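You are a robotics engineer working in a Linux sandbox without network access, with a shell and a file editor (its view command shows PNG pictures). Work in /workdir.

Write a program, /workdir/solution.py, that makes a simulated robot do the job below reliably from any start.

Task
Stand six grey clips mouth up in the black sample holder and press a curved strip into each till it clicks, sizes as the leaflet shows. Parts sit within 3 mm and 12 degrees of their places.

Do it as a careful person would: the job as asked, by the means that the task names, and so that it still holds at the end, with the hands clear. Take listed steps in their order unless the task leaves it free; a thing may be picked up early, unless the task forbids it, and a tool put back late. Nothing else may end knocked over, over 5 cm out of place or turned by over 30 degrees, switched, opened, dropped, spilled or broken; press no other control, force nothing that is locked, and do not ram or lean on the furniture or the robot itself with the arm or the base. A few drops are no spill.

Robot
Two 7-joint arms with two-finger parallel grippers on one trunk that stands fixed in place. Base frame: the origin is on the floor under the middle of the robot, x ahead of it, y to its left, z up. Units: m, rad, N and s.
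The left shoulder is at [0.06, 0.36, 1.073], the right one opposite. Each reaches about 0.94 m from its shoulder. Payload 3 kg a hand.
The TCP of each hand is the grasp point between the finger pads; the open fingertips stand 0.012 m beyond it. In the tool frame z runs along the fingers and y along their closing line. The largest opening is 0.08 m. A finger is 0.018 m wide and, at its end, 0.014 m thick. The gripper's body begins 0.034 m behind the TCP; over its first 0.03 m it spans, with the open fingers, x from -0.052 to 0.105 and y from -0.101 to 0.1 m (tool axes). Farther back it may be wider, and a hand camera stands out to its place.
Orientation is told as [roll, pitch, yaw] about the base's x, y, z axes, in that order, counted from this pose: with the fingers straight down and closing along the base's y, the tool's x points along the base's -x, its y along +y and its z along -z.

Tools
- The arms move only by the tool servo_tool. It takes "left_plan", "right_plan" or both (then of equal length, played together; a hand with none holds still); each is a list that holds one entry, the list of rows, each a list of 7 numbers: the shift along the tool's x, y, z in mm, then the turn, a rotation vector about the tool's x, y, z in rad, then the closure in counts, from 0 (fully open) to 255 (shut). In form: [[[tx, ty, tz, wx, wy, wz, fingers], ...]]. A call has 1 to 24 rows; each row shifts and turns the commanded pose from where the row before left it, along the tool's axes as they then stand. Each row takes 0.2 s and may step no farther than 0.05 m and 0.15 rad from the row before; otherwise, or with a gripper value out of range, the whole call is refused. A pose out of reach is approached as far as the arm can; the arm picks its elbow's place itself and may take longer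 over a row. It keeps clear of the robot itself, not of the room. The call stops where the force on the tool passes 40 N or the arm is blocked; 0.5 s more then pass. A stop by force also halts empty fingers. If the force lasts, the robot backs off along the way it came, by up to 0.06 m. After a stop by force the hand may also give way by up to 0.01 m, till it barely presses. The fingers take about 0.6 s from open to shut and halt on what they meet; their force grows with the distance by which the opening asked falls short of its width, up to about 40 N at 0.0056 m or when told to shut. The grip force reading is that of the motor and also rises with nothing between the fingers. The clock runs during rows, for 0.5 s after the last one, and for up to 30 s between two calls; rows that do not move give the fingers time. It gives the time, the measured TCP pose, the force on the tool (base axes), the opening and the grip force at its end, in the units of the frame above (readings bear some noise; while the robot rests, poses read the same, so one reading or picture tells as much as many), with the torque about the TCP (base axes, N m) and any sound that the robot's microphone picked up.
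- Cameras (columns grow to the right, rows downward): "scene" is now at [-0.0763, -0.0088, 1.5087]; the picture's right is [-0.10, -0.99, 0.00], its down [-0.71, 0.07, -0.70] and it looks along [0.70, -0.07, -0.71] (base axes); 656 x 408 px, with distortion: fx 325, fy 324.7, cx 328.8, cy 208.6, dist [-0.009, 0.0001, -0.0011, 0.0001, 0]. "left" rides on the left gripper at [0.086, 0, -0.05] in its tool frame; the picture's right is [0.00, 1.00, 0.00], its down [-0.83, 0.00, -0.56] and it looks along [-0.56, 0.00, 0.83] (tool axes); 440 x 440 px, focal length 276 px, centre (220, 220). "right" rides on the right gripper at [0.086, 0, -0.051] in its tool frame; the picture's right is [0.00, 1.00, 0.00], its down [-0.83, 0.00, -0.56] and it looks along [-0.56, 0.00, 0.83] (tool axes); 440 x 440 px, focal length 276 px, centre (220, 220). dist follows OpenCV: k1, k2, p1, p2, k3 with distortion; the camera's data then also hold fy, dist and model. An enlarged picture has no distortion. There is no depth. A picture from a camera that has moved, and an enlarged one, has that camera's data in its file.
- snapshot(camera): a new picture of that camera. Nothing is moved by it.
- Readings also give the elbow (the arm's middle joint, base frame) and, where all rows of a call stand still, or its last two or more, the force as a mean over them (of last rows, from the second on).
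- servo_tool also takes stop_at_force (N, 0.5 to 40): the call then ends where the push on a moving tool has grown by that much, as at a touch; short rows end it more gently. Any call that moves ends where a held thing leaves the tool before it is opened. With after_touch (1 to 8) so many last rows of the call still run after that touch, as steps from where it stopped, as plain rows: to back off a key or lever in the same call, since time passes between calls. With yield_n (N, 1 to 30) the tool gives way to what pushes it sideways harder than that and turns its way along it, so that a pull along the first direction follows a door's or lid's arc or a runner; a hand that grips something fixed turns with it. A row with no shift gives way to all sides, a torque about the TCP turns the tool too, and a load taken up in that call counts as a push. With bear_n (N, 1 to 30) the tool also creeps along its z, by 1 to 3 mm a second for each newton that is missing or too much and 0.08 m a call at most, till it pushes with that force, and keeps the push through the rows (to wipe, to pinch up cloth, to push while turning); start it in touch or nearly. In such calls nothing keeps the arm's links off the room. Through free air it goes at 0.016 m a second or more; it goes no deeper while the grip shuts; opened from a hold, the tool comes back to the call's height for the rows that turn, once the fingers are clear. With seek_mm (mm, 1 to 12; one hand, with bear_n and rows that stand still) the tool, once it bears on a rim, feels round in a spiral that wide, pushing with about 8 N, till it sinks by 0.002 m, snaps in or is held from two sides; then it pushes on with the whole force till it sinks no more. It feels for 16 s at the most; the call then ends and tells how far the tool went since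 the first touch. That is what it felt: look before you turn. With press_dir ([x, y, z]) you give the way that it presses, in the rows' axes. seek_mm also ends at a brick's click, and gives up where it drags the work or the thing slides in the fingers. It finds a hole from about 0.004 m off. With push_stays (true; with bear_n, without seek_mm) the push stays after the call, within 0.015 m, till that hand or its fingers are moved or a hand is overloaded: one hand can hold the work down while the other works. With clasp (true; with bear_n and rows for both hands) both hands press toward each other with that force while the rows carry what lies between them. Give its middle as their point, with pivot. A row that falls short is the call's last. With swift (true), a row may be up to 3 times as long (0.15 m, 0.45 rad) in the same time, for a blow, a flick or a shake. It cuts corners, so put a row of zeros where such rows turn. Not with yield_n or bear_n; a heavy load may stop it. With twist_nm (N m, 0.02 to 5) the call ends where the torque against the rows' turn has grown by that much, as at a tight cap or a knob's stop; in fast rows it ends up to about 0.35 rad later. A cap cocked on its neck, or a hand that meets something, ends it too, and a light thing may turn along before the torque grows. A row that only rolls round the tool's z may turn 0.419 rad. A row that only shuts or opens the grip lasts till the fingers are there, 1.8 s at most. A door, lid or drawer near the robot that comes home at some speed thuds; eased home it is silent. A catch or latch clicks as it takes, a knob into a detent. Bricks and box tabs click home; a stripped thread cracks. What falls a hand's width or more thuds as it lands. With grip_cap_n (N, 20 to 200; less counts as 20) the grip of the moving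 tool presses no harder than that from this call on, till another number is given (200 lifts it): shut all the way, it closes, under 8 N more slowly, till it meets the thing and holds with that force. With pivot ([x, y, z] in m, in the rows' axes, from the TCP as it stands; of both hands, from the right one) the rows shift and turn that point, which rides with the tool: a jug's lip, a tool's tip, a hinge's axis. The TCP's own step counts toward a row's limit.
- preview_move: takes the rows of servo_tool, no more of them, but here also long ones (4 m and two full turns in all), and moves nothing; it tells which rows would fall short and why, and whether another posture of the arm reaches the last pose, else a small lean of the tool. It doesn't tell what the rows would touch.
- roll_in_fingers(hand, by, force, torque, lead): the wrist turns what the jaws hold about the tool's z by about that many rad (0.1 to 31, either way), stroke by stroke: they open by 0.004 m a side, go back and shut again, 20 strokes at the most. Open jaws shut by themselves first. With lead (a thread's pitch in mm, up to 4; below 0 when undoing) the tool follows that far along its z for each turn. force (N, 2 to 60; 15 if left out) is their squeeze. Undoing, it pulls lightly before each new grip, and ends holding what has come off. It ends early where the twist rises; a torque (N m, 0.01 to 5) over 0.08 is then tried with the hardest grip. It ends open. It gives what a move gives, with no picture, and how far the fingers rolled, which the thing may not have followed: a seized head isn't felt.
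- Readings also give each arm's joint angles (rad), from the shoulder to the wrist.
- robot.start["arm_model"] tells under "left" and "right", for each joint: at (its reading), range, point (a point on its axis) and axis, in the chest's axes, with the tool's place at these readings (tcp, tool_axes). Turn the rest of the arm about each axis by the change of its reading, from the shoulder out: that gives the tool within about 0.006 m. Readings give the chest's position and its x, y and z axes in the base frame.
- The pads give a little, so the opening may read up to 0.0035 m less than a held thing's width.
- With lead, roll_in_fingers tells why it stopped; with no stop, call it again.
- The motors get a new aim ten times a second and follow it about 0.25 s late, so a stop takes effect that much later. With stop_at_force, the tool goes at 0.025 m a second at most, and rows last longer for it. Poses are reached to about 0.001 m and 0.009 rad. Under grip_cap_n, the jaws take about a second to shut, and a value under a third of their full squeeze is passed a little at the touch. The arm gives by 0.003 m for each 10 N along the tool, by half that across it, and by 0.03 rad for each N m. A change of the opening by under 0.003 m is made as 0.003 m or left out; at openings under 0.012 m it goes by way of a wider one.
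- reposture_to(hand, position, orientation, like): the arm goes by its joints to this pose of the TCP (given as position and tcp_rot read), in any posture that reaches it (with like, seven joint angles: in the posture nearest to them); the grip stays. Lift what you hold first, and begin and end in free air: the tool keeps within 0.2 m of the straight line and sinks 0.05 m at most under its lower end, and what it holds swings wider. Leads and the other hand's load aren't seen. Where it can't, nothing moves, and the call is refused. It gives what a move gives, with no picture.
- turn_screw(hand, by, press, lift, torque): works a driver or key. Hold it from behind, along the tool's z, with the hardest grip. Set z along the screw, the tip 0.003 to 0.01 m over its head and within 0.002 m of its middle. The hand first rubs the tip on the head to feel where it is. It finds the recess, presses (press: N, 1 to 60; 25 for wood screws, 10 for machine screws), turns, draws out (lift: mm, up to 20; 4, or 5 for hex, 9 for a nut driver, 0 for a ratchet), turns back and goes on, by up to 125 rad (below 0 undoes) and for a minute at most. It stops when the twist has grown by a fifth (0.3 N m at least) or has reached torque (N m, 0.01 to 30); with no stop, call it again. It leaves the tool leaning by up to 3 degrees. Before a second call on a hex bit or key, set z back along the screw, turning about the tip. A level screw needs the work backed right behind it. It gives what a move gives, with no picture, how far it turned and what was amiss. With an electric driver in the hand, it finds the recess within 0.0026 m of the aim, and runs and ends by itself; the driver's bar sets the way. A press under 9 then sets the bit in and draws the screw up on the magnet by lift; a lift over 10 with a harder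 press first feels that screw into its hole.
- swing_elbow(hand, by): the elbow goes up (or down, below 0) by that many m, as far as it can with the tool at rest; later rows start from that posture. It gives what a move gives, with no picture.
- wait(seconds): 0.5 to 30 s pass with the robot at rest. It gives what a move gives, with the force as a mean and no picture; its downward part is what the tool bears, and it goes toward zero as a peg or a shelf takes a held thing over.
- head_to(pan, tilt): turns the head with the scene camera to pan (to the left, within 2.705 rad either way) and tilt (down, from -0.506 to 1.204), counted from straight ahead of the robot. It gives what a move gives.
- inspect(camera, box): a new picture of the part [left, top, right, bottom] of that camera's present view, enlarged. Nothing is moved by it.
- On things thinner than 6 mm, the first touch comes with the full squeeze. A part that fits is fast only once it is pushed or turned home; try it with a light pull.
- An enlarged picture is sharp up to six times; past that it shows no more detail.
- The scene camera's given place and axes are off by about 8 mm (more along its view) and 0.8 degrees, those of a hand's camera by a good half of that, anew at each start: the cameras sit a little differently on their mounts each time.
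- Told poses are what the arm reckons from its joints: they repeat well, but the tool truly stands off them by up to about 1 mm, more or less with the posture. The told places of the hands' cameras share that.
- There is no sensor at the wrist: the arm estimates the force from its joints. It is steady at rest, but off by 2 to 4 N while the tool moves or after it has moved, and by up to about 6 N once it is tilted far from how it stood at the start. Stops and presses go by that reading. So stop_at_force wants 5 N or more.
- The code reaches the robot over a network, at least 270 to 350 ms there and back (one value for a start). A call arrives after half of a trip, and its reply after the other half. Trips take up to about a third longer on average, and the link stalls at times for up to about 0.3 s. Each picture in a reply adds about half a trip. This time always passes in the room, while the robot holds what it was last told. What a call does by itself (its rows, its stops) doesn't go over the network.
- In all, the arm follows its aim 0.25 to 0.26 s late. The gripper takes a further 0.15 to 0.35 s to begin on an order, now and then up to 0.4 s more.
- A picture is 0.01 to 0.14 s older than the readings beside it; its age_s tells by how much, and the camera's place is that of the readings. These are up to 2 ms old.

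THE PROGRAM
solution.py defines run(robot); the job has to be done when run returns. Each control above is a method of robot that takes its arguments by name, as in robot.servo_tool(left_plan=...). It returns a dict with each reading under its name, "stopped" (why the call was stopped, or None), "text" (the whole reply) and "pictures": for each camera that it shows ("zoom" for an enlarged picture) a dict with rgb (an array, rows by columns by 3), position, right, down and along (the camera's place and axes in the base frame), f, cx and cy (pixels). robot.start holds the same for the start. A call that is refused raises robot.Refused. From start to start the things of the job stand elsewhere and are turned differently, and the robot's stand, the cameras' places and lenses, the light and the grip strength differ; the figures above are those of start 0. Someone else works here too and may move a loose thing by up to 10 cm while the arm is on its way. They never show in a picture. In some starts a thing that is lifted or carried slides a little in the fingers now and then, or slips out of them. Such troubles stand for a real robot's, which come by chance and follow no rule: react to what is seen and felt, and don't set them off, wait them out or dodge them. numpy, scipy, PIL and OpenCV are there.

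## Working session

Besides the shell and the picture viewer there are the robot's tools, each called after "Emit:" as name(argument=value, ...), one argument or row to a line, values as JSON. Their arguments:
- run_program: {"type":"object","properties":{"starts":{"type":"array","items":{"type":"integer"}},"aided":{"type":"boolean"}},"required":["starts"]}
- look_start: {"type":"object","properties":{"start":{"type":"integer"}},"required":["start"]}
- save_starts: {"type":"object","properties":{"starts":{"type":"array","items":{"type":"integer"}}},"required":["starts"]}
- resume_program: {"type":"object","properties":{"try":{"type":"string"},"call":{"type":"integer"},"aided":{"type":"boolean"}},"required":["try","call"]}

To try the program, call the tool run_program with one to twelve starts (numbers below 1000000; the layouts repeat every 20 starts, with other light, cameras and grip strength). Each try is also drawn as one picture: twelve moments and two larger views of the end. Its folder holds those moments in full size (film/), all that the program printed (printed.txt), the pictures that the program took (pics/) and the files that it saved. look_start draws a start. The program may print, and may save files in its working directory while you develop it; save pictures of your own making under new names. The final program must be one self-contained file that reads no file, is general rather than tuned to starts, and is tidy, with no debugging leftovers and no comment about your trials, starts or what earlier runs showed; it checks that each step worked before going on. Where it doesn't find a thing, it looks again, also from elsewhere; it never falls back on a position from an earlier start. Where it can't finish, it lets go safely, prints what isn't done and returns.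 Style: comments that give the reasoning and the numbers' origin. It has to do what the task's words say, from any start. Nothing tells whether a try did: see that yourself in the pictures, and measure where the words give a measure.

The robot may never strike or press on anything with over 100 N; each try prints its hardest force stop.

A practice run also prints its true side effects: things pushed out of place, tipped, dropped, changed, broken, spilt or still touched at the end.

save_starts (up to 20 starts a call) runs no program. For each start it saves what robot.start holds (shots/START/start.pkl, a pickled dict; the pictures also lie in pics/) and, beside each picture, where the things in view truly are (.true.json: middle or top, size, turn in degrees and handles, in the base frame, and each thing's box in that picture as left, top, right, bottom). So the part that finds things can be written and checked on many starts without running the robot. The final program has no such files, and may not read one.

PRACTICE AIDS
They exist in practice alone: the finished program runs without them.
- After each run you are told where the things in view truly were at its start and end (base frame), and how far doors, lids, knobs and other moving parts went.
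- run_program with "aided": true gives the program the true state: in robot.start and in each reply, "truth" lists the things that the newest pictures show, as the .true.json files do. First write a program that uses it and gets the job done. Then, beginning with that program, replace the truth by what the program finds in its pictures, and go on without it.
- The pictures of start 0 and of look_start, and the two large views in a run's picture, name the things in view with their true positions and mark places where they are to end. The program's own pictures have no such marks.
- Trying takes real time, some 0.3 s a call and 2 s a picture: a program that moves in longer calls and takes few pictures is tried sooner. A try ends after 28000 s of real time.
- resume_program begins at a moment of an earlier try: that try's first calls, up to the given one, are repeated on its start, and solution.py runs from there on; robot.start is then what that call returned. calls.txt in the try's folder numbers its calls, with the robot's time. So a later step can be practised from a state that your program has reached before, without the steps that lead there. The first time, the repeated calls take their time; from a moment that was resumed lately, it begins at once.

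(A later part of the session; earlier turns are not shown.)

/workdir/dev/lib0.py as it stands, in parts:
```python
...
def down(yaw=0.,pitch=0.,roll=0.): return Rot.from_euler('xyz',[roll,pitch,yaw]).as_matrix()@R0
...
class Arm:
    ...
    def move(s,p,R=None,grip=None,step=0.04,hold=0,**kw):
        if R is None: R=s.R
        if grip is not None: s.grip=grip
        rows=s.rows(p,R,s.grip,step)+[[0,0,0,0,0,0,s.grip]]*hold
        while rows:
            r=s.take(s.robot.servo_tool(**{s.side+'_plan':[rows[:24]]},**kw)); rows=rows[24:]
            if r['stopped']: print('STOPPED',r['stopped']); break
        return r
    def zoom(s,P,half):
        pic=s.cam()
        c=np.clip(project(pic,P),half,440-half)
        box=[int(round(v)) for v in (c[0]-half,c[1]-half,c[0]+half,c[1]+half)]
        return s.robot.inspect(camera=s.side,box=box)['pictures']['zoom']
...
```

View /workdir/pics/m.png

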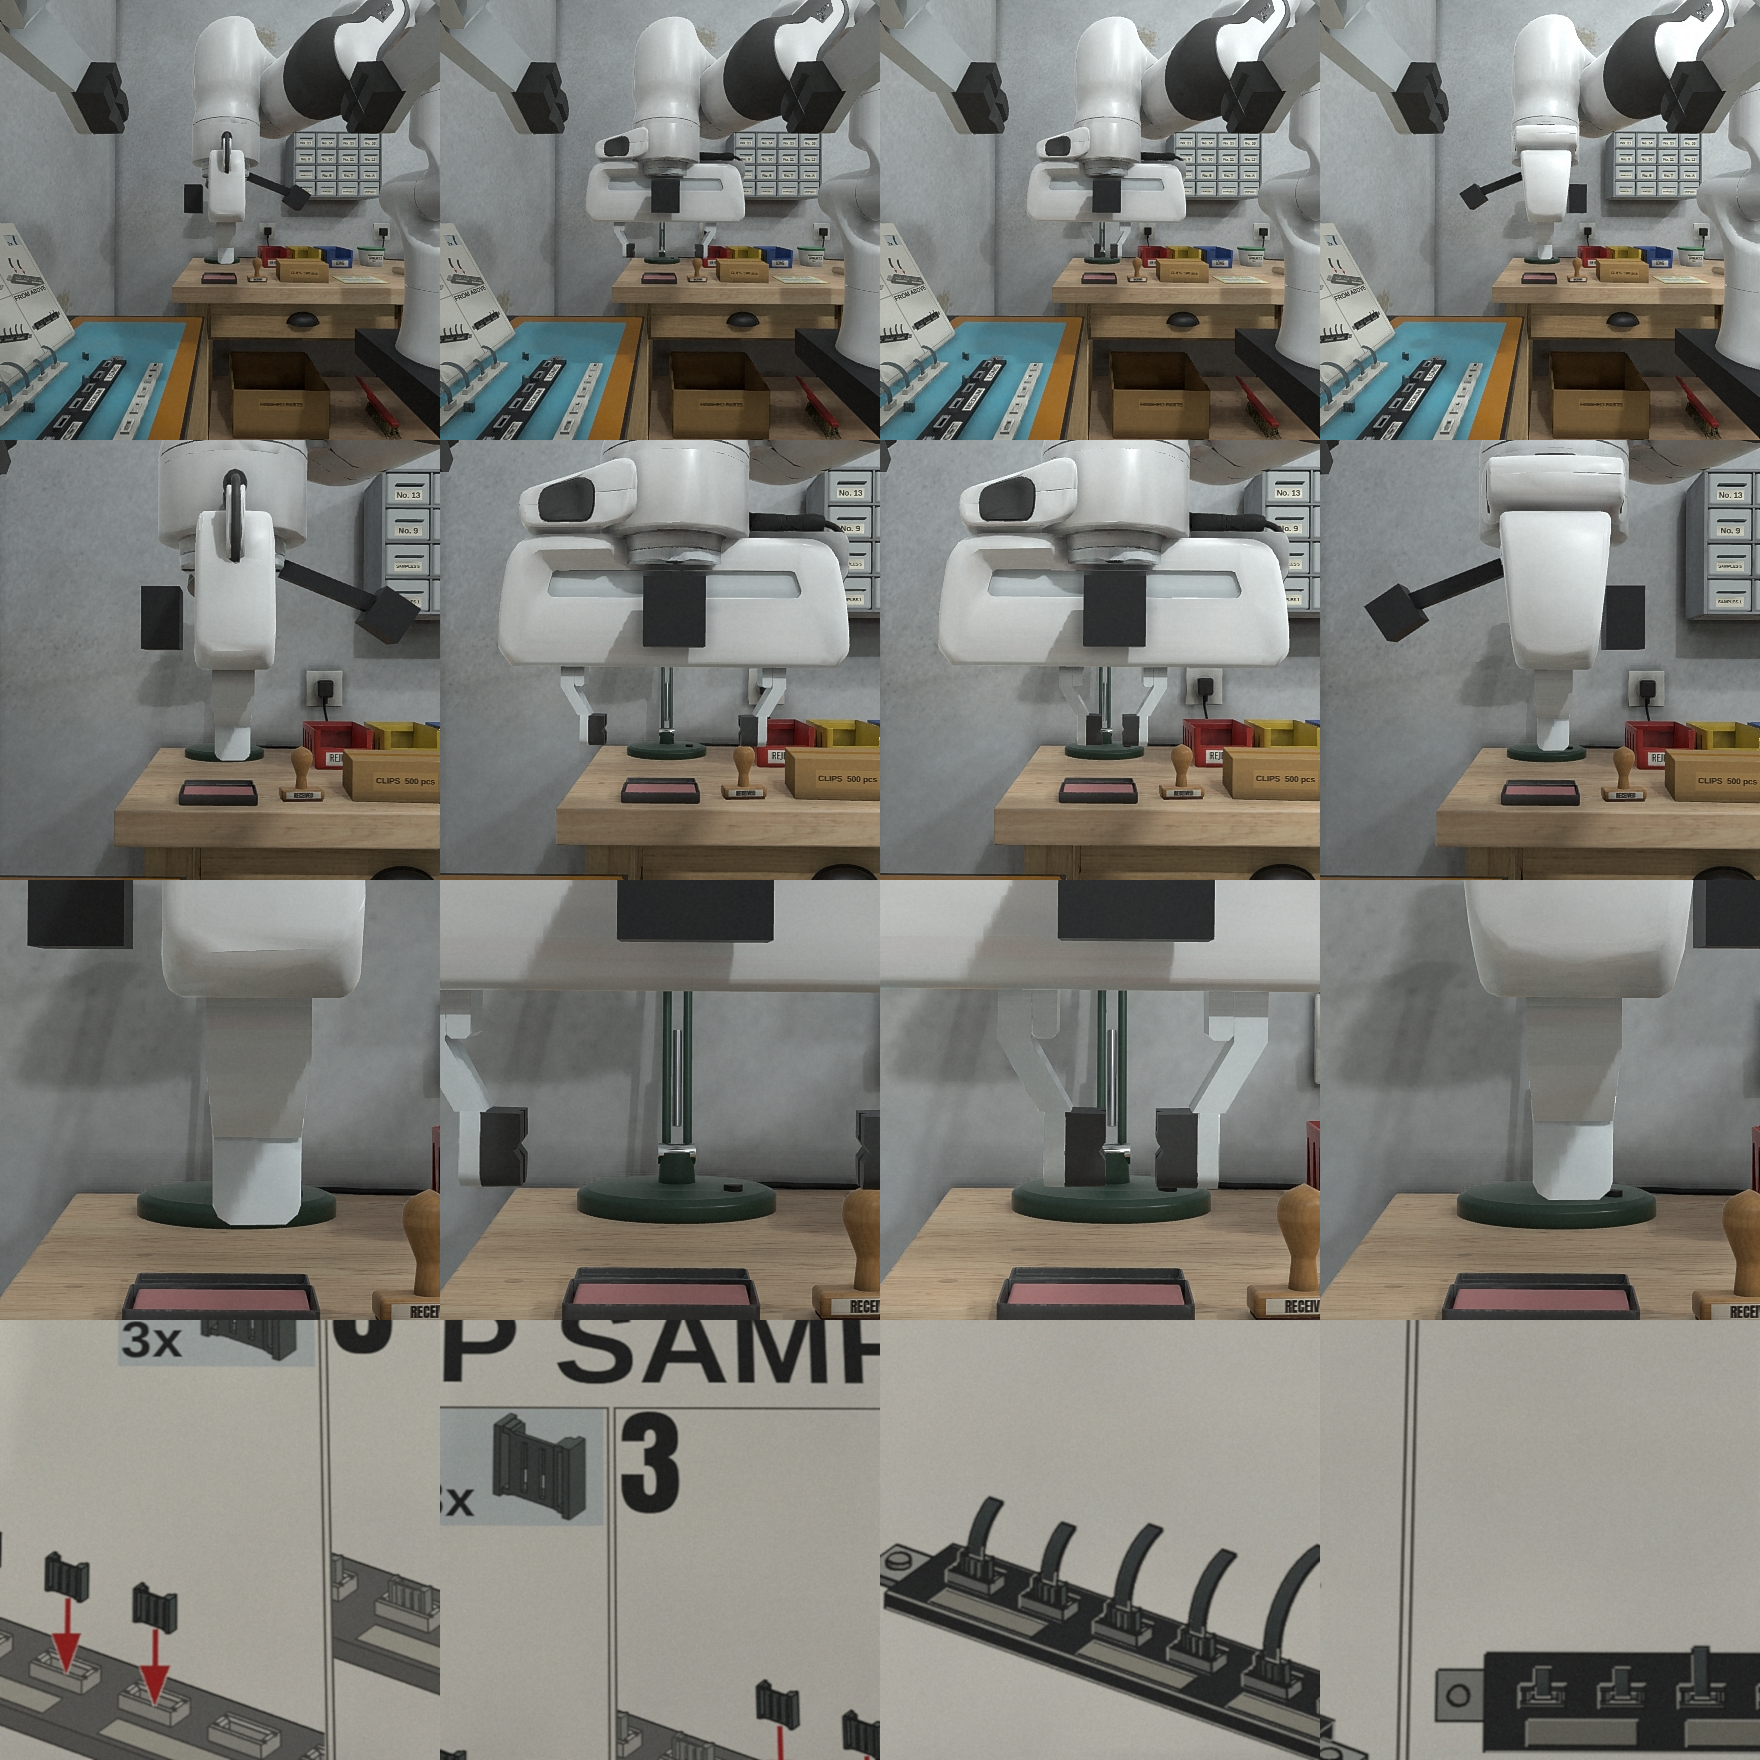

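```bash
cd /workdir; cat >> dev/lib0.py <<'E'
    def goto(s,p,R=None,grip=None,step=0.04):
        for k in range(4):
            s.move(p,R,grip,step)
            if np.linalg.norm(s.p-p)<0.002 and (R is None or Rot.from_matrix(s.R.T@R).magnitude()<0.015): return
        print('goto short',p,s.p)
    def campose(s,C,yaw,pitch):
        R=down(np.radians(yaw),np.radians(pitch))
        s.goto(np.array(C)-R@[0.086,0,-0.0505],R)
E
cat > dev/e4.py <<'E'
def run(robot):
    A=Arm(robot,'right')
    log=[]
    def rec(name,pic,arm=A):
        log.append(dict(name=name,pic=pic,p=arm.p,R=arm.R,w=A.w,q=A.r['right_joint angles']))
    def snap(name): rec(name,robot.snapshot(camera='right')['pictures']['right'])
    S=np.array([0.716,-0.146,0.753])
    A.goto([0.68,-0.2,0.9],down())
    for yaw,pit,d in ((0,0,0.12),(0,34,0.13),(0,-18,0.13),(50,0,0.13),(-50,0,0.13),(90,10,0.13),(-90,10,0.13),(0,34,0.25),(0,0,0.25),(180,34,0.16)):
        R=down(np.radians(yaw),np.radians(pit))
        al=R@[-0.564,0,0.826]
        if yaw==180:
            A.goto([0.6,-0.2,0.92],down(np.radians(90)))
        A.campose(S-al*d,yaw,pit)
        snap('H')
        rec('H3',A.zoom(S,75))
        rec('H6',A.zoom(S,37))
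    A.goto([0.6,-0.2,0.92],down(np.radians(90)))
    A.goto([0.62,-0.2,0.9],down())
    # close views of the socket
    A.campose(S+[-0.003,0,0.07],0,0); rec('Stop',A.zoom(S,37))
    A.goto([0.62,-0.2,0.9],down())
    # clip close
    C=np.array([0.577,-0.065,0.747])
    for yaw in (-42,48,138,228):
        A.goto(C+[0,0,0.09],down(np.radians(yaw)))
        u=np.array([np.cos(np.radians(yaw)),np.sin(np.radians(yaw)),0])
        A.campose(C-u*0.075+[0,0,0.048],yaw,-20); rec('Cside',A.zoom(C,37))
        A.goto(C+[0,0,0.09],down(np.radians(yaw)))
        if yaw>100:
            A.campose(C+[0,0,0.066]-u*0.003,yaw,0); rec('Ctop',A.zoom(C+[0,0,0.007],37))
            A.campose(C+[0,0,0.066]-u*0.03,yaw,0); rec('Cobl',A.zoom(C+[0,0,0.002],40))
            A.goto(C+[0,0,0.09],down(np.radians(yaw)))
    A.goto([0.6,-0.2,0.92],down(np.radians(90)))
    A.goto([0.62,-0.2,0.9],down())
    # strip rack
    T=np.array([0.806,-0.146,0.755])
    for yaw,pit,d in ((0,0,0.13),(0,34,0.15),(30,0,0.15),(-30,0,0.15),(0,-18,0.16)):
        R=down(np.radians(yaw),np.radians(pit)); al=R@[-0.564,0,0.826]
        A.campose(T-al*d,yaw,pit); snap('T'); rec('T3',A.zoom(T,75)); rec('T6',A.zoom(T,37))
    pickle.dump(log,open('log.pkl','wb'))
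E
cat dev/lib0.py dev/e4.py > solution.py
```

```text
(no output)
```

Emit:
run_program(
  starts=[0],
)

```text
start 0: the program ran to its end; ended at 152 s after 112 calls; force stops 0; side effects: none; picture: runs/008_start0/film.png
truly, at the start (base frame, m): upright grey clip middle [0.615, -0.061, 0.747], turned -35.0 degrees; upright grey clip middle [0.778, -0.183, 0.747], turned 175.0 degrees; upright grey clip middle [0.77, -0.33, 0.747], turned 154.0 degrees; upright grey clip middle [0.723, -0.235, 0.755], turned 146.0 degrees; upright grey clip middle [0.599, -0.03, 0.747], turned -23.0 degrees; upright grey clip middle [0.577, -0.065, 0.747], turned 138.0 degrees; short sample strip middle [0.812, -0.254, 0.762], turned -90.0 degrees; short sample strip middle [0.812, -0.146, 0.762], turned -90.0 degrees; medium sample strip middle [0.817, -0.29, 0.765], turned -90.0 degrees; medium sample strip middle [0.817, -0.182, 0.765], turned -90.0 degrees; long sample strip middle [0.825, -0.11, 0.768], turned -90.0 degrees; long sample strip middle [0.825, -0.218, 0.768], turned -90.0 degrees; white sample box right lid wing middle [0.48, 0.152, 0.741], turned to 0.0 degrees (shut 90.0, open 0.0); white sample box lid middle [0.595, 0.155, 0.741], turned to 0.0 degrees (shut 90.0, open 0.0); white sample box lid flap middle [0.595, 0.059, 0.741], turned to 0.0 degrees (shut 90.0, open 0.0); white sample box right back ear middle [0.47, 0.256, 0.741], turned to 0.0 degrees (shut 90.0, open 0.0)
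truly, at the end (base frame, m): upright grey clip middle [0.615, -0.061, 0.747], turned -35.0 degrees; upright grey clip middle [0.778, -0.183, 0.747], turned 175.0 degrees; upright grey clip middle [0.723, -0.235, 0.755], turned 146.0 degrees; upright grey clip middle [0.599, -0.03, 0.747], turned -23.0 degrees; upright grey clip middle [0.577, -0.065, 0.747], turned 138.0 degrees; short sample strip middle [0.812, -0.254, 0.762], turned -90.0 degrees; short sample strip middle [0.812, -0.146, 0.762], turned -90.0 degrees; medium sample strip middle [0.817, -0.29, 0.765], turned -90.0 degrees; medium sample strip middle [0.817, -0.182, 0.765], turned -90.0 degrees; long sample strip middle [0.825, -0.11, 0.768], turned -90.0 degrees; long sample strip middle [0.825, -0.218, 0.768], turned -90.0 degrees; leaflet middle [0.944, -0.23, 0.873], turned -90.0 degrees; white sample box lid flap middle [0.595, 0.059, 0.741], turned to 0.0 degrees (shut 90.0, open 0.0); white sample box right lid wing middle [0.48, 0.152, 0.741], turned to 0.0 degrees (shut 90.0, open 0.0); yellow packet middle [0.8, 0.152, 0.75], turned -85.0 degrees; white sample box left lid wing middle [0.71, 0.152, 0.741], turned to 0.0 degrees (shut 90.0, open 0.0)
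truly, parts that move: white sample box right lid wing turns from 90 (shut) to 0 (open) degrees: 0 at the start, 0 to 0 on the way, 0 at the end; white sample box lid turns from 90 (shut) to 0 (open) degrees: 0 at the start, 0 to 0 on the way, 0 at the end; white sample box lid flap turns from 90 (shut) to 0 (open) degrees: 0 at the start, 0 to 0 on the way, 0 at the end; white sample box right back ear turns from 90 (shut) to 0 (open) degrees: 0 at the start, 0 to 0 on the way, 0 at the end; white sample box left lid wing turns from 90 (shut) to 0 (open) degrees: 0 at the start, 0 to 0 on the way, 0 at the end; white sample box back wall turns from 90 (shut) to 0 (open) degrees: -0 at the start, -0 to -0 on the way, -0 at the end
goto short [ 0.75831909 -0.146       0.79306509] [ 0.7472 -0.1461  0.796 ]
goto short [ 0.716      -0.16836447  0.80681401] [ 0.715  -0.1653  0.8071]
goto short [ 0.75763703 -0.146       0.91308547] [ 0.7122 -0.1627  0.8096]
goto short [ 0.661 -0.146  0.909] [ 0.7122 -0.1627  0.8096]
goto short [ 0.84820541 -0.146       0.81506849] [ 0.8208 -0.1454  0.8123]
```

```bash
cd /workdir; python3 - <<'E'
import pickle,cv2,numpy as np
L=pickle.load(open('runs/008_start0/log.pkl','rb'))
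for l in L:
    if l['name'] in('H','T','Cside'): print(l['name'],l['p'],l['q'])
g=lambda *n:[l['pic']['rgb'][...,::-1] for l in L if l['name'] in n]
def mont(z,c):
    while len(z)%c: z.append(np.zeros_like(z[0]))
    return np.vstack([np.hstack(z[i:i+c]) for i in range(0,len(z),c)])
cv2.imwrite('pics/m.png',mont(g('Cside','Ctop','Cobl','Stop'),3))
cv2.imwrite('pics/m2.png',mont(g('H3')+g('T3')+g('T6')[:1],4))
E
```

```text
H [ 0.7344 -0.1463  0.8012] [0.23, 0.843, 0.091, 1.518, -0.096, 0.787, 0.358]
H [ 0.7472 -0.1461  0.796 ] [0.23, 1.395, 0.141, 0.463, -0.024, 1.681, 0.293]
H [ 0.7105 -0.1463  0.8117] [0.374, 0.691, -0.065, 1.883, -0.194, 0.274, 0.501]
H [ 0.7246 -0.1372  0.8095] [0.112, 0.826, 0.255, 1.553, -0.264, 0.798, -0.393]
H [ 0.7236 -0.1557  0.8091] [0.363, 0.789, -0.075, 1.593, 0.082, 0.761, 1.124]
H [ 0.7157 -0.1232  0.8064] [0.166, 0.857, 0.267, 1.491, -0.471, 0.929, -0.92]
H [ 0.715  -0.1653  0.8071] [-0.747, 1.723, 1.531, 1.623, -1.639, 1.384, -3.641]
H [ 0.7122 -0.1627  0.8096] [-0.752, 1.717, 1.529, 1.639, -1.642, 1.379, -3.637]
H [ 0.7122 -0.1627  0.8096] [-0.752, 1.717, 1.529, 1.639, -1.642, 1.379, -3.637]
H [ 0.6742 -0.1454  0.8231] [-0.738, 1.168, 1.164, 2.012, -2.042, 0.904, -1.618]
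Cside [ 0.5949 -0.0812  0.7775] [0.103, 0.695, 0.426, 1.97, -1.077, 0.675, 2.065]
Cside [ 0.5913 -0.0482  0.7767] [-0.288, 0.88, 0.709, 2.012, -1.279, 0.314, 0.518]
Cside [ 0.5598 -0.0496  0.7771] [-0.541, 1.218, 1.101, 1.885, -0.929, 0.946, -1.443]
Cside [ 0.5613 -0.0826  0.7779] [-0.367, 1.169, 1.091, 1.74, -1.082, 1.396, -2.841]
T [ 0.818  -0.1446  0.8117] [-0.026, 1.255, 0.632, 0.876, -0.658, 1.171, 0.487]
T [ 0.8208 -0.1454  0.8123] [0.155, 1.454, 0.522, 0.389, -0.51, 1.419, 0.344]
T [ 0.8067 -0.1451  0.8285] [-0.047, 1.157, 0.599, 1.007, -0.607, 1.136, -0.017]
T [ 0.8069 -0.1465  0.8282] [0.031, 1.108, 0.431, 1.025, -0.429, 1.091, 0.97]
T [ 0.7776 -0.1464  0.832 ] [-0.066, 0.871, 0.424, 1.557, -0.756, 0.562, 0.771]
```

View /workdir/pics/m.png

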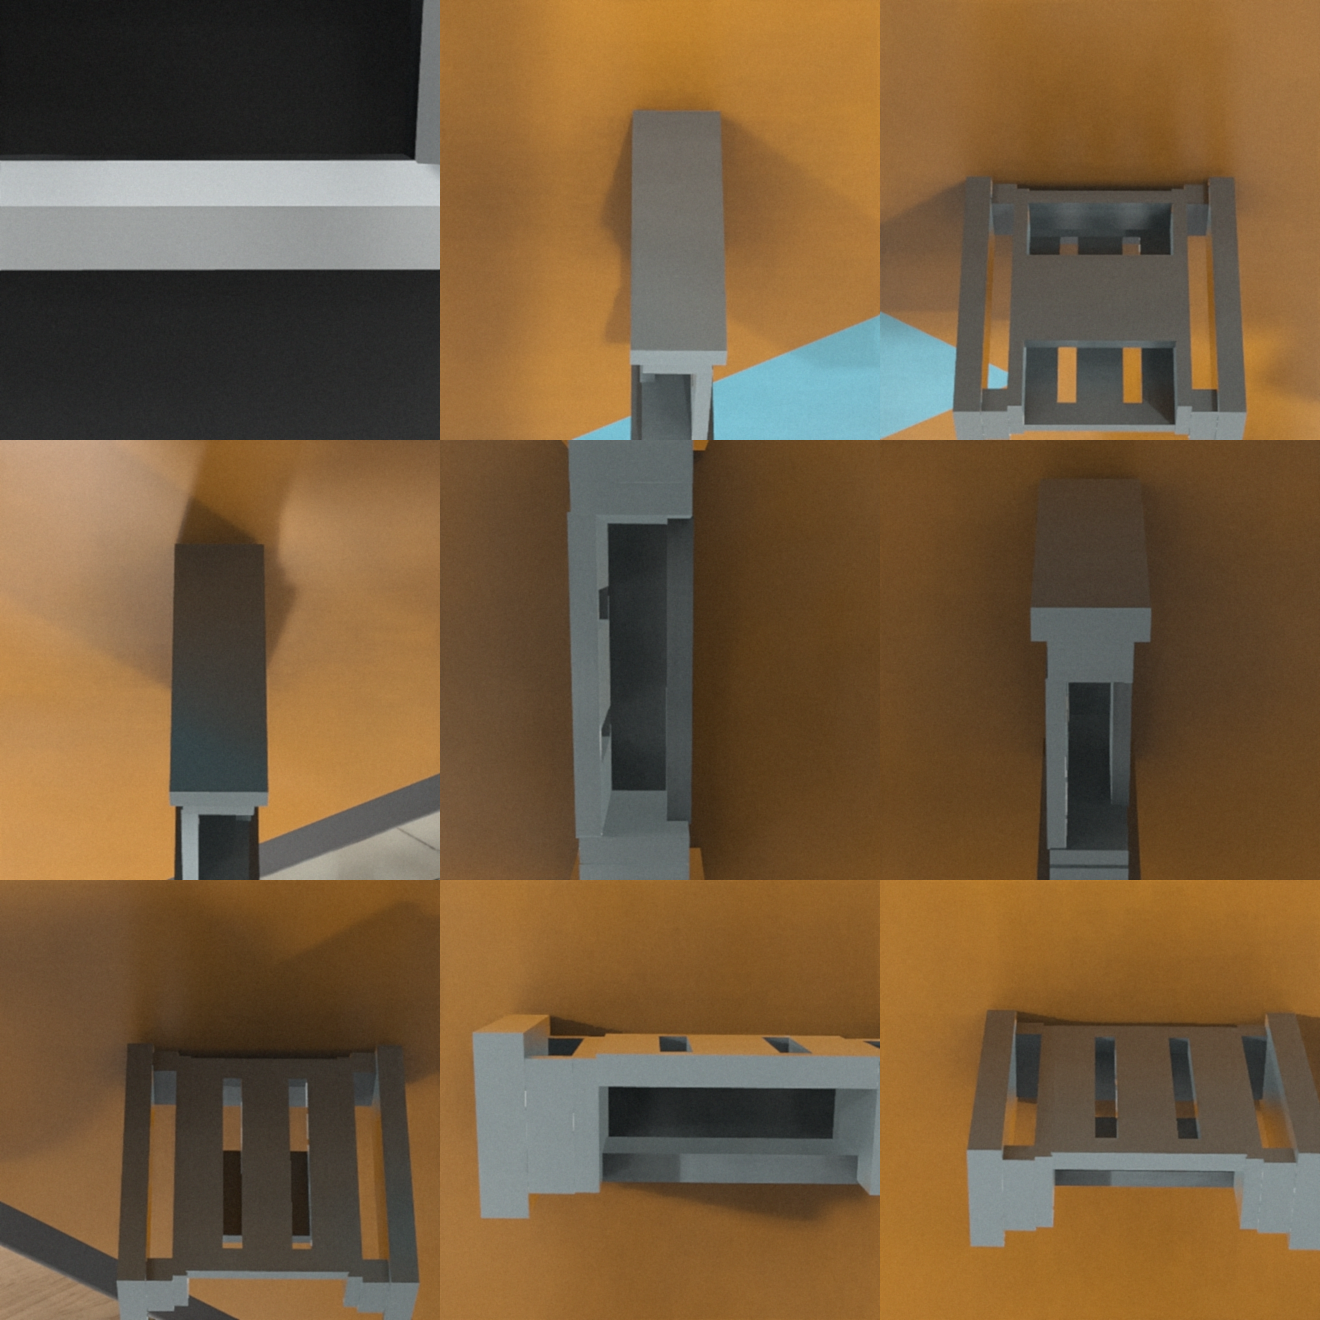

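View /workdir/pics/m2.png

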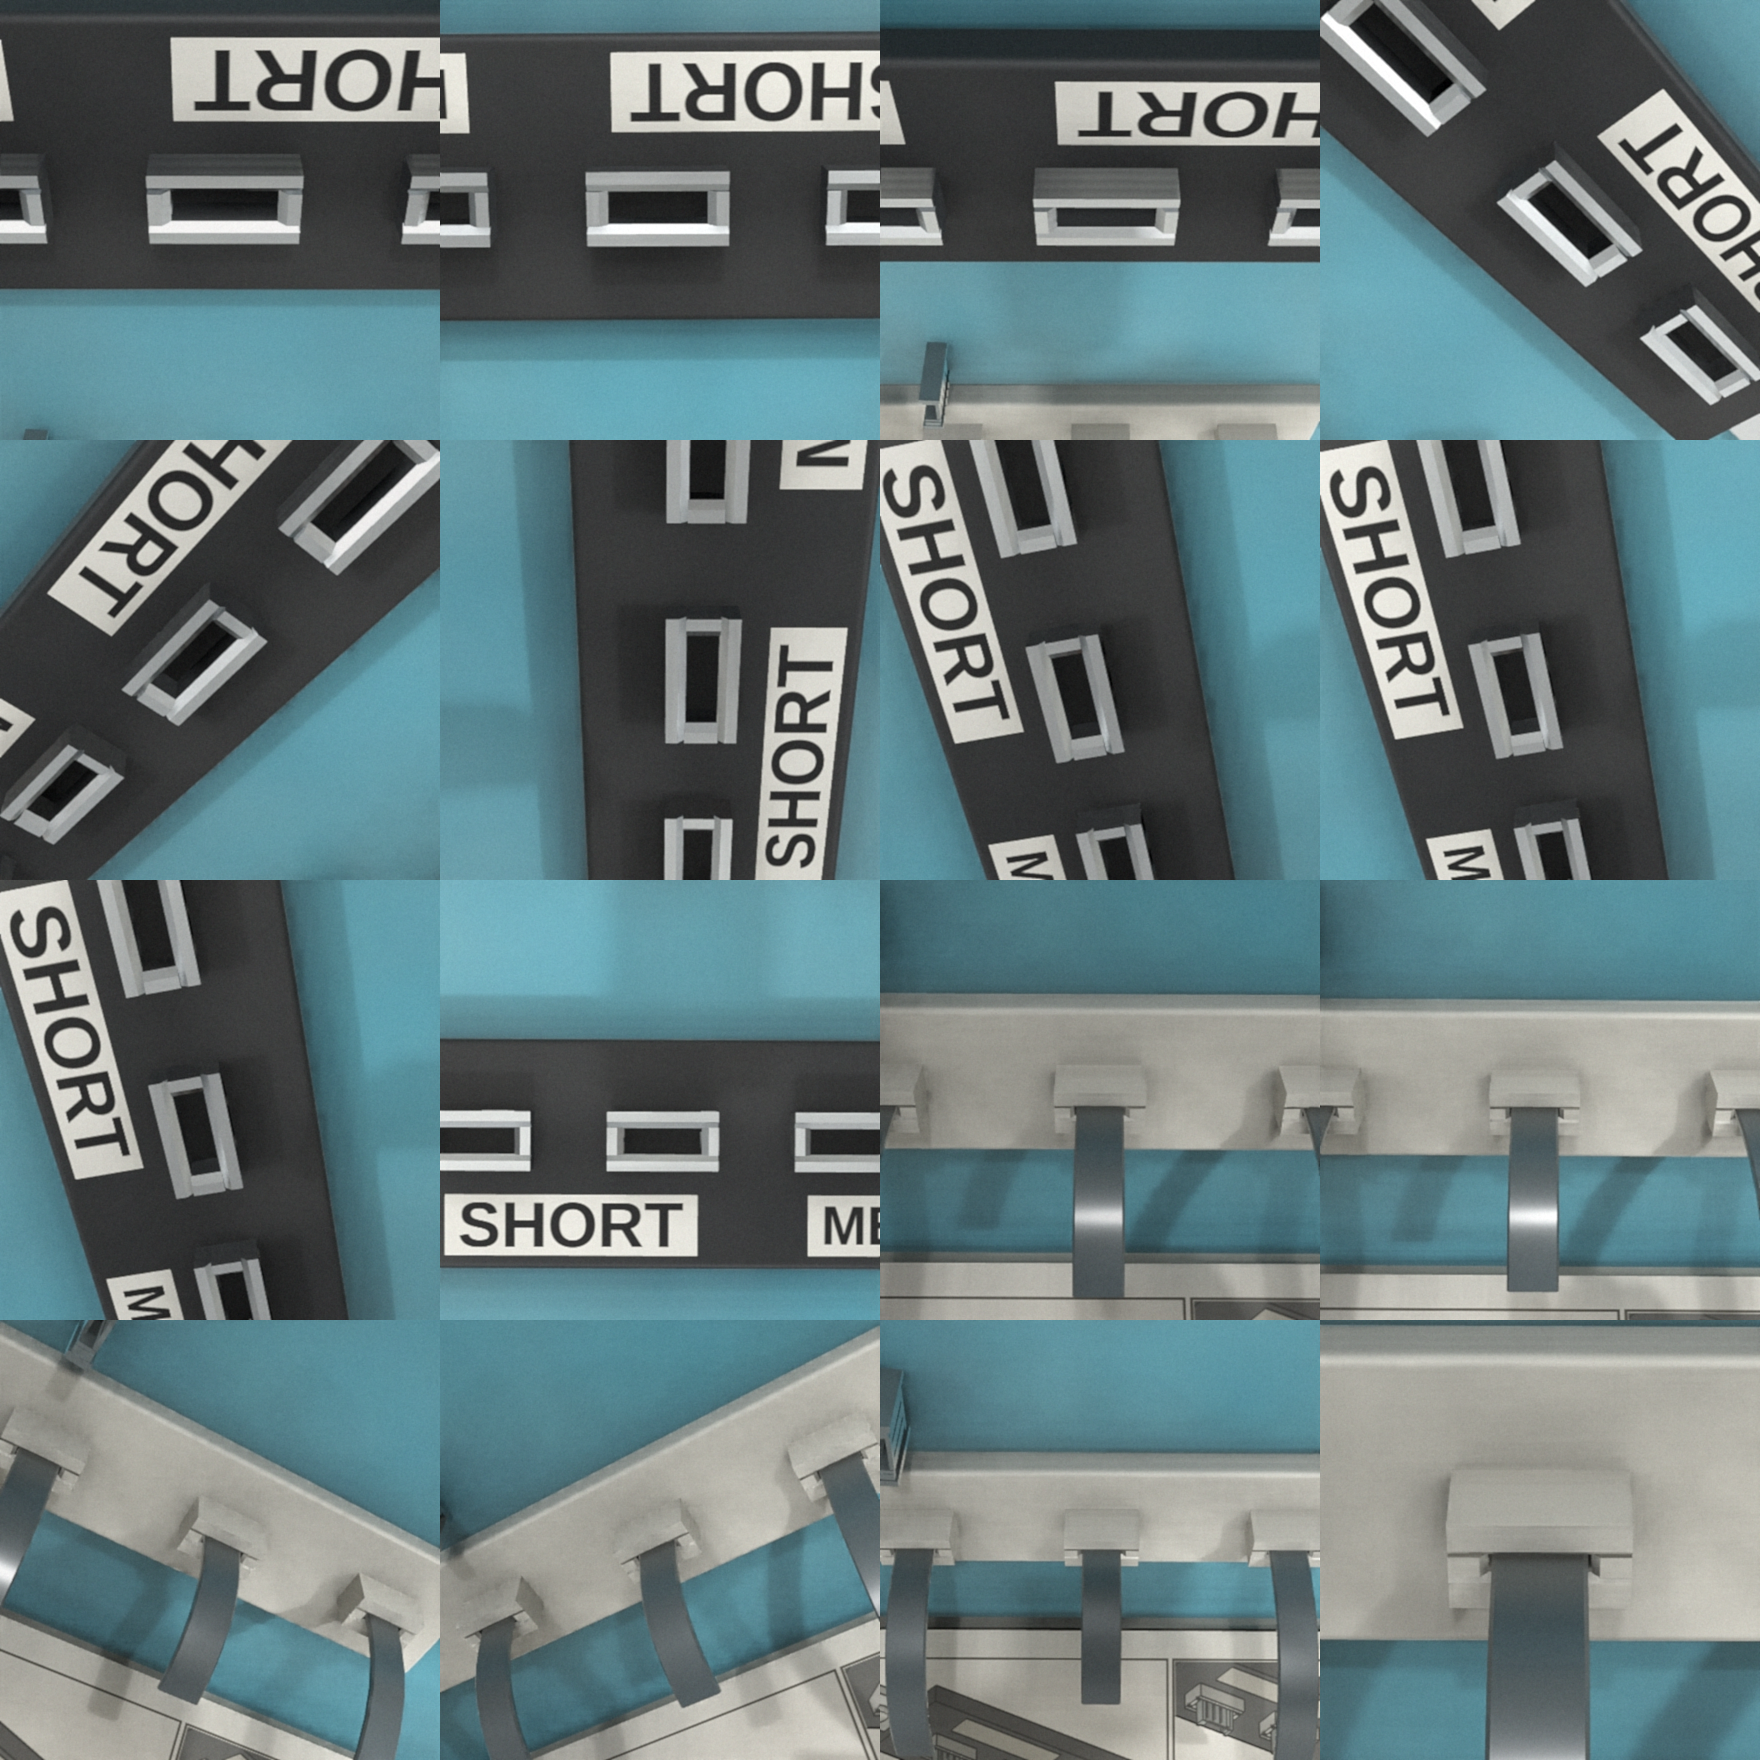

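```bash
cd /workdir; cat > dev/vis0.py <<'E'
import numpy as np, cv2, pickle
from scipy.spatial.transform import Rotation as Rot
from scipy.optimize import least_squares
def camof(pic,cal=np.zeros(6)):
    R=np.column_stack([pic['right'],pic['down'],pic['along']]); R=Rot.from_matrix(R).as_matrix()
    return np.array(pic['position'])*1000+R@cal[:3], R@Rot.from_rotvec(cal[3:6]).as_matrix()
def proj(pic,P,cal=np.zeros(6)):
    c,R=camof(pic,cal); d=(np.asarray(P,float)-c)@R
    return np.stack([pic['cx']-.5+pic['f']*d[...,0]/d[...,2],pic['cy']-.5+pic['f']*d[...,1]/d[...,2]],-1)
def back(pic,uv,z,cal=np.zeros(6)):
    c,R=camof(pic,cal); uv=np.asarray(uv,float)
    d=np.stack([(uv[...,0]+.5-pic['cx'])/pic['f'],(uv[...,1]+.5-pic['cy'])/pic['f'],np.ones(uv.shape[:-1])],-1)@R.T
    return c+d*((z-c[2])/d[...,2])[...,None]
def ortho(pic,x0,x1,y0,y1,z,res,cal=np.zeros(6)):
    X,Y=np.meshgrid(np.arange(x1,x0,-res),np.arange(y1,y0,-res),indexing='ij')
    uv=proj(pic,np.stack([X,Y,np.full_like(X,z,dtype=float)],-1),cal).astype(np.float32)
    return cv2.remap(pic['rgb'],uv[...,0],uv[...,1],cv2.INTER_LINEAR)
def samp(img,uv):
    uv=uv.astype(np.float32)
    return cv2.remap(img,uv[...,0],uv[...,1],cv2.INTER_CUBIC,borderMode=cv2.BORDER_REPLICATE)
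def measure(img,uv,n,rng,pol=None):
    s=np.arange(-rng-1,rng+1.01,0.5)
    t=np.stack([-n[:,1],n[:,0]],-1)
    pr=sum(samp(img,uv[:,None]+s[None,:,None]*n[:,None]+k*t[:,None]) for k in (-1,0,1))/3
    g=pr[:,2:]-pr[:,:-2]; s=s[1:-1]
    m=np.sqrt((g**2).mean(-1)) if pol is None else np.maximum(g.mean(-1)*pol[:,None],0)
    i=np.argmax(m[:,1:-1],1)+1; r=np.arange(len(i))
    a,b,c=m[r,i-1],m[r,i],m[r,i+1]
    ok=(b>=a)&(b>=c)
    off=s[i]+0.25*(a-c)/np.minimum(a-2*b+c,-1e-6)
    return off,b*ok
def mont(z,c):
    z=list(z)
    while len(z)%c: z.append(np.zeros_like(z[0]))
    return np.vstack([np.hstack(z[i:i+c]) for i in range(0,len(z),c)])
E
cat > dev/m1.py <<'E'
import sys; sys.path.insert(0,'dev')
from vis0 import *
L=pickle.load(open('runs/008_start0/log.pkl','rb'))
H=[l['pic'] for l in L if l['name']=='H']
o=[ortho(p,670,750,-340,-60,748,0.2) for p in (H[0],H[1],H[-1])]
im=np.vstack(o)[...,::-1].copy()
for y in range(-340,-60,10): cv2.line(im,(int((-60-y)/.2),0),(int((-60-y)/.2),10 if y%50 else 25),(0,0,255),1)
for x in range(670,750,10): cv2.line(im,(0,int((750-x)/.2)),(15,int((750-x)/.2)),(0,0,255),1)
cv2.imwrite('pics/m.png',im)
E
python3 dev/m1.py
```

```text
(no output)
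```

View /workdir/pics/m.png

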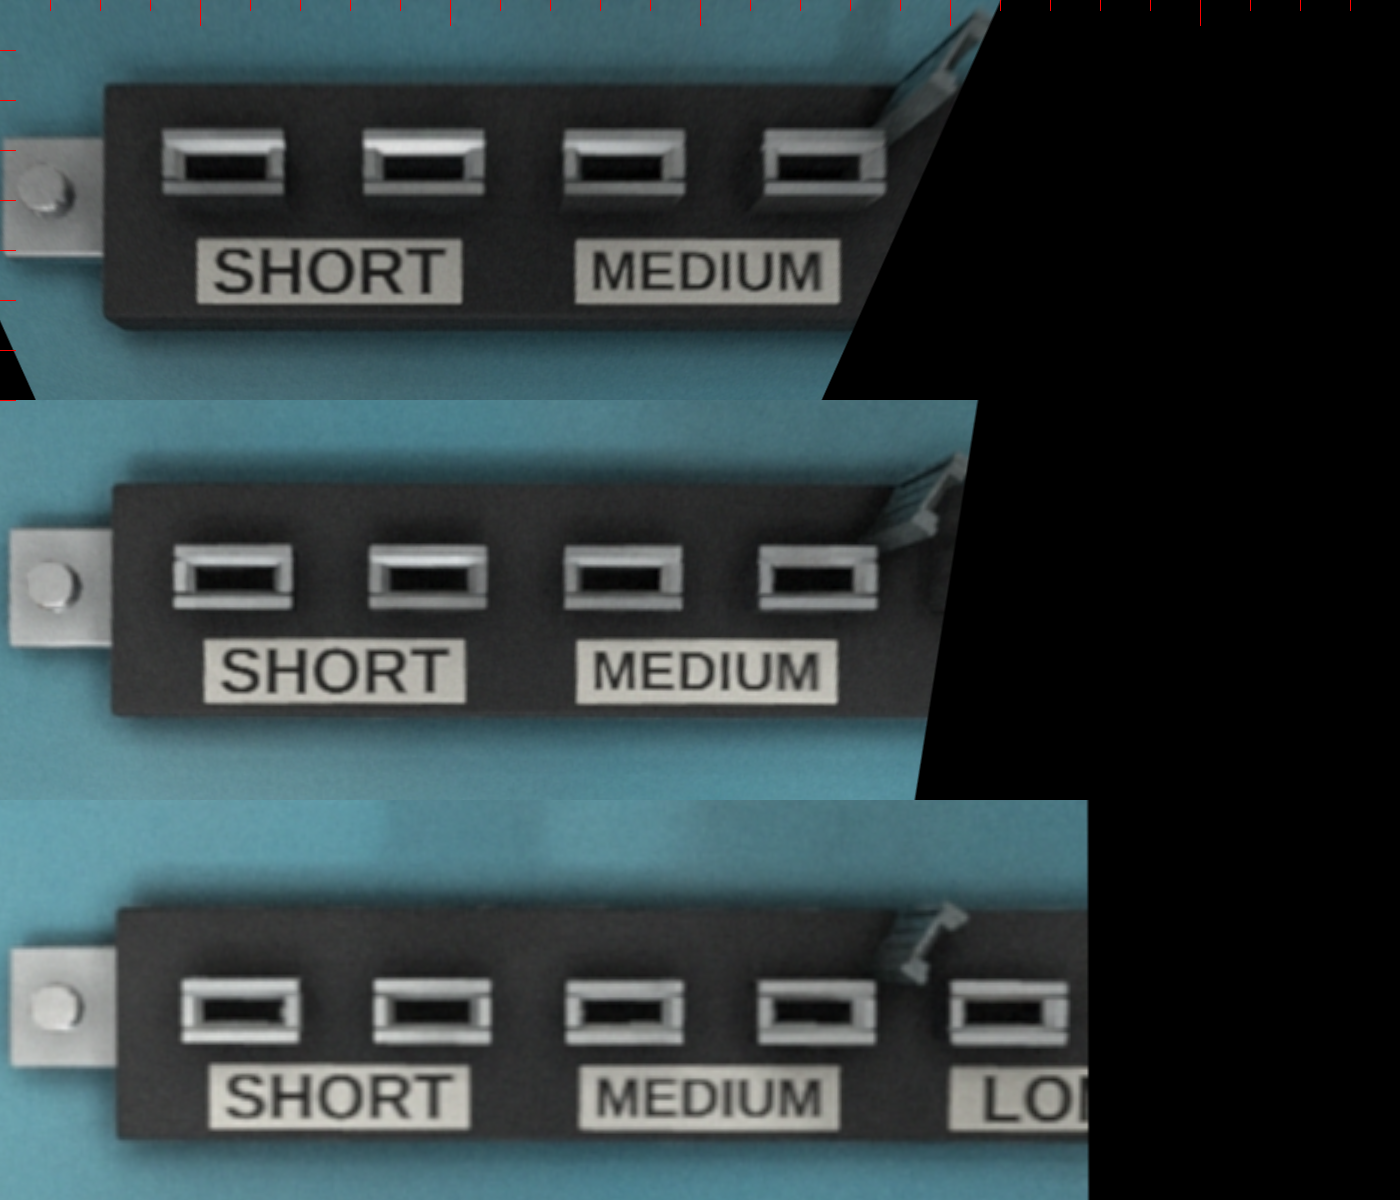

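```bash
cd /workdir; cat > dev/m2.py <<'E'
import sys; sys.path.insert(0,'dev')
from vis0 import *
L=pickle.load(open('runs/008_start0/log.pkl','rb'))
H=[l['pic'] for l in L if l['name']=='H']; H3=[l['pic'] for l in L if l['name']=='H3']; H6=[l['pic'] for l in L if l['name']=='H6']
def rect(cx,cy,hx,hy,z,n=(4,12)):
    P=[];T=[];N=[]
    for s in (-1,1):
        for u in np.linspace(-.9,.9,n[1]): P.append([cx+s*hx,cy+u*hy,z]);T.append([0,1,0]);N.append([s,0,0])
        for u in np.linspace(-.85,.85,n[0]): P.append([cx+u*hx,cy+s*hy,z]);T.append([1,0,0]);N.append([0,s,0])
    return np.array(P),np.array(T,float),np.array(N,float)
def model(d):
    lx,lhx,lhy,shx,shy,sh,pitch=d
    parts=[rect(lx,k*2*pitch,lhx,lhy,0,(6,24)) for k in(-1,0,1)]+[rect(0,(k-2.5)*pitch,shx,shy,sh,(2,10)) for k in range(6)]
    return [np.vstack(x) for x in zip(*parts)]
def world(h,P): return P@Rot.from_euler('z',h[3]).as_matrix().T+h[:3]
d=np.array([-17.,6.25,25.5,6.2,11.3,6,36]); h=np.array([713.,-200,748,0]); cal=np.zeros(6)
def obs(pic,cal,h,d,rng,shift=np.zeros(2)):
    P,T,N=model(d); uv=proj(pic,world(h,P),cal)+shift
    t=proj(pic,world(h,P+.1*T),cal)+shift-uv; t/=np.linalg.norm(t,axis=1)[:,None]
    n=np.stack([-t[:,1],t[:,0]],-1); n*=np.sign(((proj(pic,world(h,P+.1*N),cal)+shift-uv)*n).sum(1))[:,None]
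    ok=((uv>8)&(uv<432)).all(1); idx=np.where(ok)[0]
    off,m=measure(pic['rgb'].astype(np.float32),uv[idx],n[idx],rng,-np.ones(len(idx)))
    k=m>12
    return idx[k],(uv[idx]+off[:,None]*n[idx])[k],n[idx][k],m[k]
def solve(pics,O,x0,free):
    def f(v):
        x=x0.copy(); x[free]=v; P=world(x[6:10],model(x[10:])[0])
        return np.concatenate([((proj(p,P[i],x[:6])-q)*n).sum(1)/p['f']*130 for p,(i,q,n,m) in zip(pics,O)])
    r=least_squares(f,x0[free],loss='cauchy',f_scale=0.15,x_scale='jac'); x=x0.copy(); x[free]=r.x
    return x,r.fun
x=np.r_[cal,h,d]
O=[]
for p in H:
    best=max(((obs(p,cal,h,d,1.5,np.array([a,b]))[3].sum(),a,b) for a in range(-20,21,2) for b in range(-20,21,2)))
    print(best); O.append(obs(p,cal,h,d,3,np.array(best[1:])))
x,r=solve(H,O,x,np.arange(10)); print(np.round(x,4),np.median(abs(r)))
for it,(pics,rng) in enumerate(((H,3),(H,2),(H+H3,3),(H+H3,2),(H+H3,2))):
    O=[obs(p,x[:6],x[6:10],x[10:],rng) for p in pics]
    x,r=solve(pics,O,x,np.arange(17)); print(np.round(x,4),np.median(abs(r)))
k=0
for p,o in zip(pics,O):
    rr=r[k:k+len(o[0])]; k+=len(rr); n=o[2]
    print(len(rr),np.round(np.linalg.lstsq(n,np.clip(rr,-.5,.5),rcond=None)[0],3),np.round(np.median(abs(rr)),3))
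np.save('dev/x0.npy',x)
ims=[]
for p in H3[:8]:
    im=cv2.resize(p['rgb'][...,::-1],None,fx=1,fy=1)
    for u in proj(p,world(x[6:10],model(x[10:])[0]),x[:6]): cv2.circle(im,tuple(np.round(u).astype(int)),1,(0,0,255),-1)
    ims.append(im)
cv2.imwrite('pics/m.png',mont(ims[:6],3))
E
time python3 dev/m2.py
```

```text
(np.float64(9072.50317287445), 2, 0)
(np.float64(11418.390670776367), 0, 0)
(np.float64(8133.790846824646), 2, 2)
(np.float64(9882.103616714478), 8, 4)
(np.float64(12909.043343544006), -4, 2)
(np.float64(7229.830486297607), 10, 6)
(np.float64(18188.014925956726), -4, 8)
(np.float64(16431.4890499115), -4, 8)
(np.float64(16644.715167045593), -4, 8)
(np.float64(15837.494497299194), 2, 8)
[   0.       -0.        0.        0.        0.       -0.      713.
 -202.1693  748.        0.      -17.        6.25     25.5       6.2
   11.3       6.       36.    ] 2.118853485496407
[-2.803100e+00 -2.878600e+00  1.746130e+01 -2.740000e-02  1.700000e-02
  2.230000e-02  7.117978e+02 -1.939796e+02  7.493007e+02 -2.430000e-02
 -1.473940e+01  5.535200e+00  2.161340e+01  5.158600e+00  9.719400e+00
  5.653000e+00  3.109550e+01] 0.20188857612465272
[-2.492800e+00 -3.875100e+00  1.923640e+01 -3.640000e-02  1.240000e-02
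  2.230000e-02  7.117309e+02 -1.933176e+02  7.493158e+02 -2.480000e-02
 -1.456430e+01  5.436600e+00  2.138530e+01  5.092600e+00  9.523100e+00
  5.617200e+00  3.069990e+01] 0.14767740639996857
[-2.970700e+00 -3.436800e+00  2.060430e+01 -3.390000e-02  1.630000e-02
  1.170000e-02  7.122776e+02 -1.922315e+02  7.496392e+02 -1.310000e-02
 -1.429750e+01  5.337100e+00  2.094820e+01  4.966600e+00  9.344500e+00
  5.712800e+00  3.013830e+01] 0.1821886438712103
[-2.749200e+00 -3.277500e+00  2.170050e+01 -3.310000e-02  1.440000e-02
  9.800000e-03  7.123711e+02 -1.916949e+02  7.498241e+02 -1.170000e-02
 -1.416880e+01  5.281100e+00  2.074840e+01  4.923300e+00  9.255800e+00
  5.606300e+00  2.982280e+01] 0.15368579515609462
[-2.581300e+00 -2.732400e+00  2.305310e+01 -2.940000e-02  1.270000e-02
  7.900000e-03  7.125429e+02 -1.910729e+02  7.501910e+02 -9.600000e-03
 -1.399790e+01  5.191500e+00  2.049460e+01  4.858400e+00  9.129100e+00
  5.370200e+00  2.943340e+01] 0.13643978718513694
202 [-0.327  0.019] 0.115
208 [ 0.112 -0.035] 0.082
194 [-0.114  0.045] 0.149
168 [-0.52  -0.526] 0.054
111 [0.479 0.061] 0.746
8 [-0.133  0.533] 0.809
42 [-0.209  0.076] 0.344
42 [0.121 0.075] 0.288
46 [0.05  0.105] 0.239
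52 [ 0.013 -0.009] 0.169
64 [-0.063  0.072] 0.108
89 [0.097 0.017] 0.144
64 [ 0.034 -0.003] 0.111
83 [-2.393 -2.51 ] 0.192
8 [-0.178 -0.205] 0.073
0 [0. 0.] nan
4 [-0.309 -0.048] 0.252
8 [ 0.067 -0.096] 0.178
10 [ 0.032 -0.005] 0.2
33 [-0.002  0.031] 0.086
numpy/_core/fromnumeric.py:3860: RuntimeWarning: Mean of empty slice.
  return _methods._mean(a, axis=axis, dtype=dtype,
numpy/_core/_methods.py:144: RuntimeWarning: invalid value encountered in scalar divide
  ret = ret.dtype.type(ret / rcount)

real	0m18.198s
user	0m26.006s
sys	0m0.092s
```

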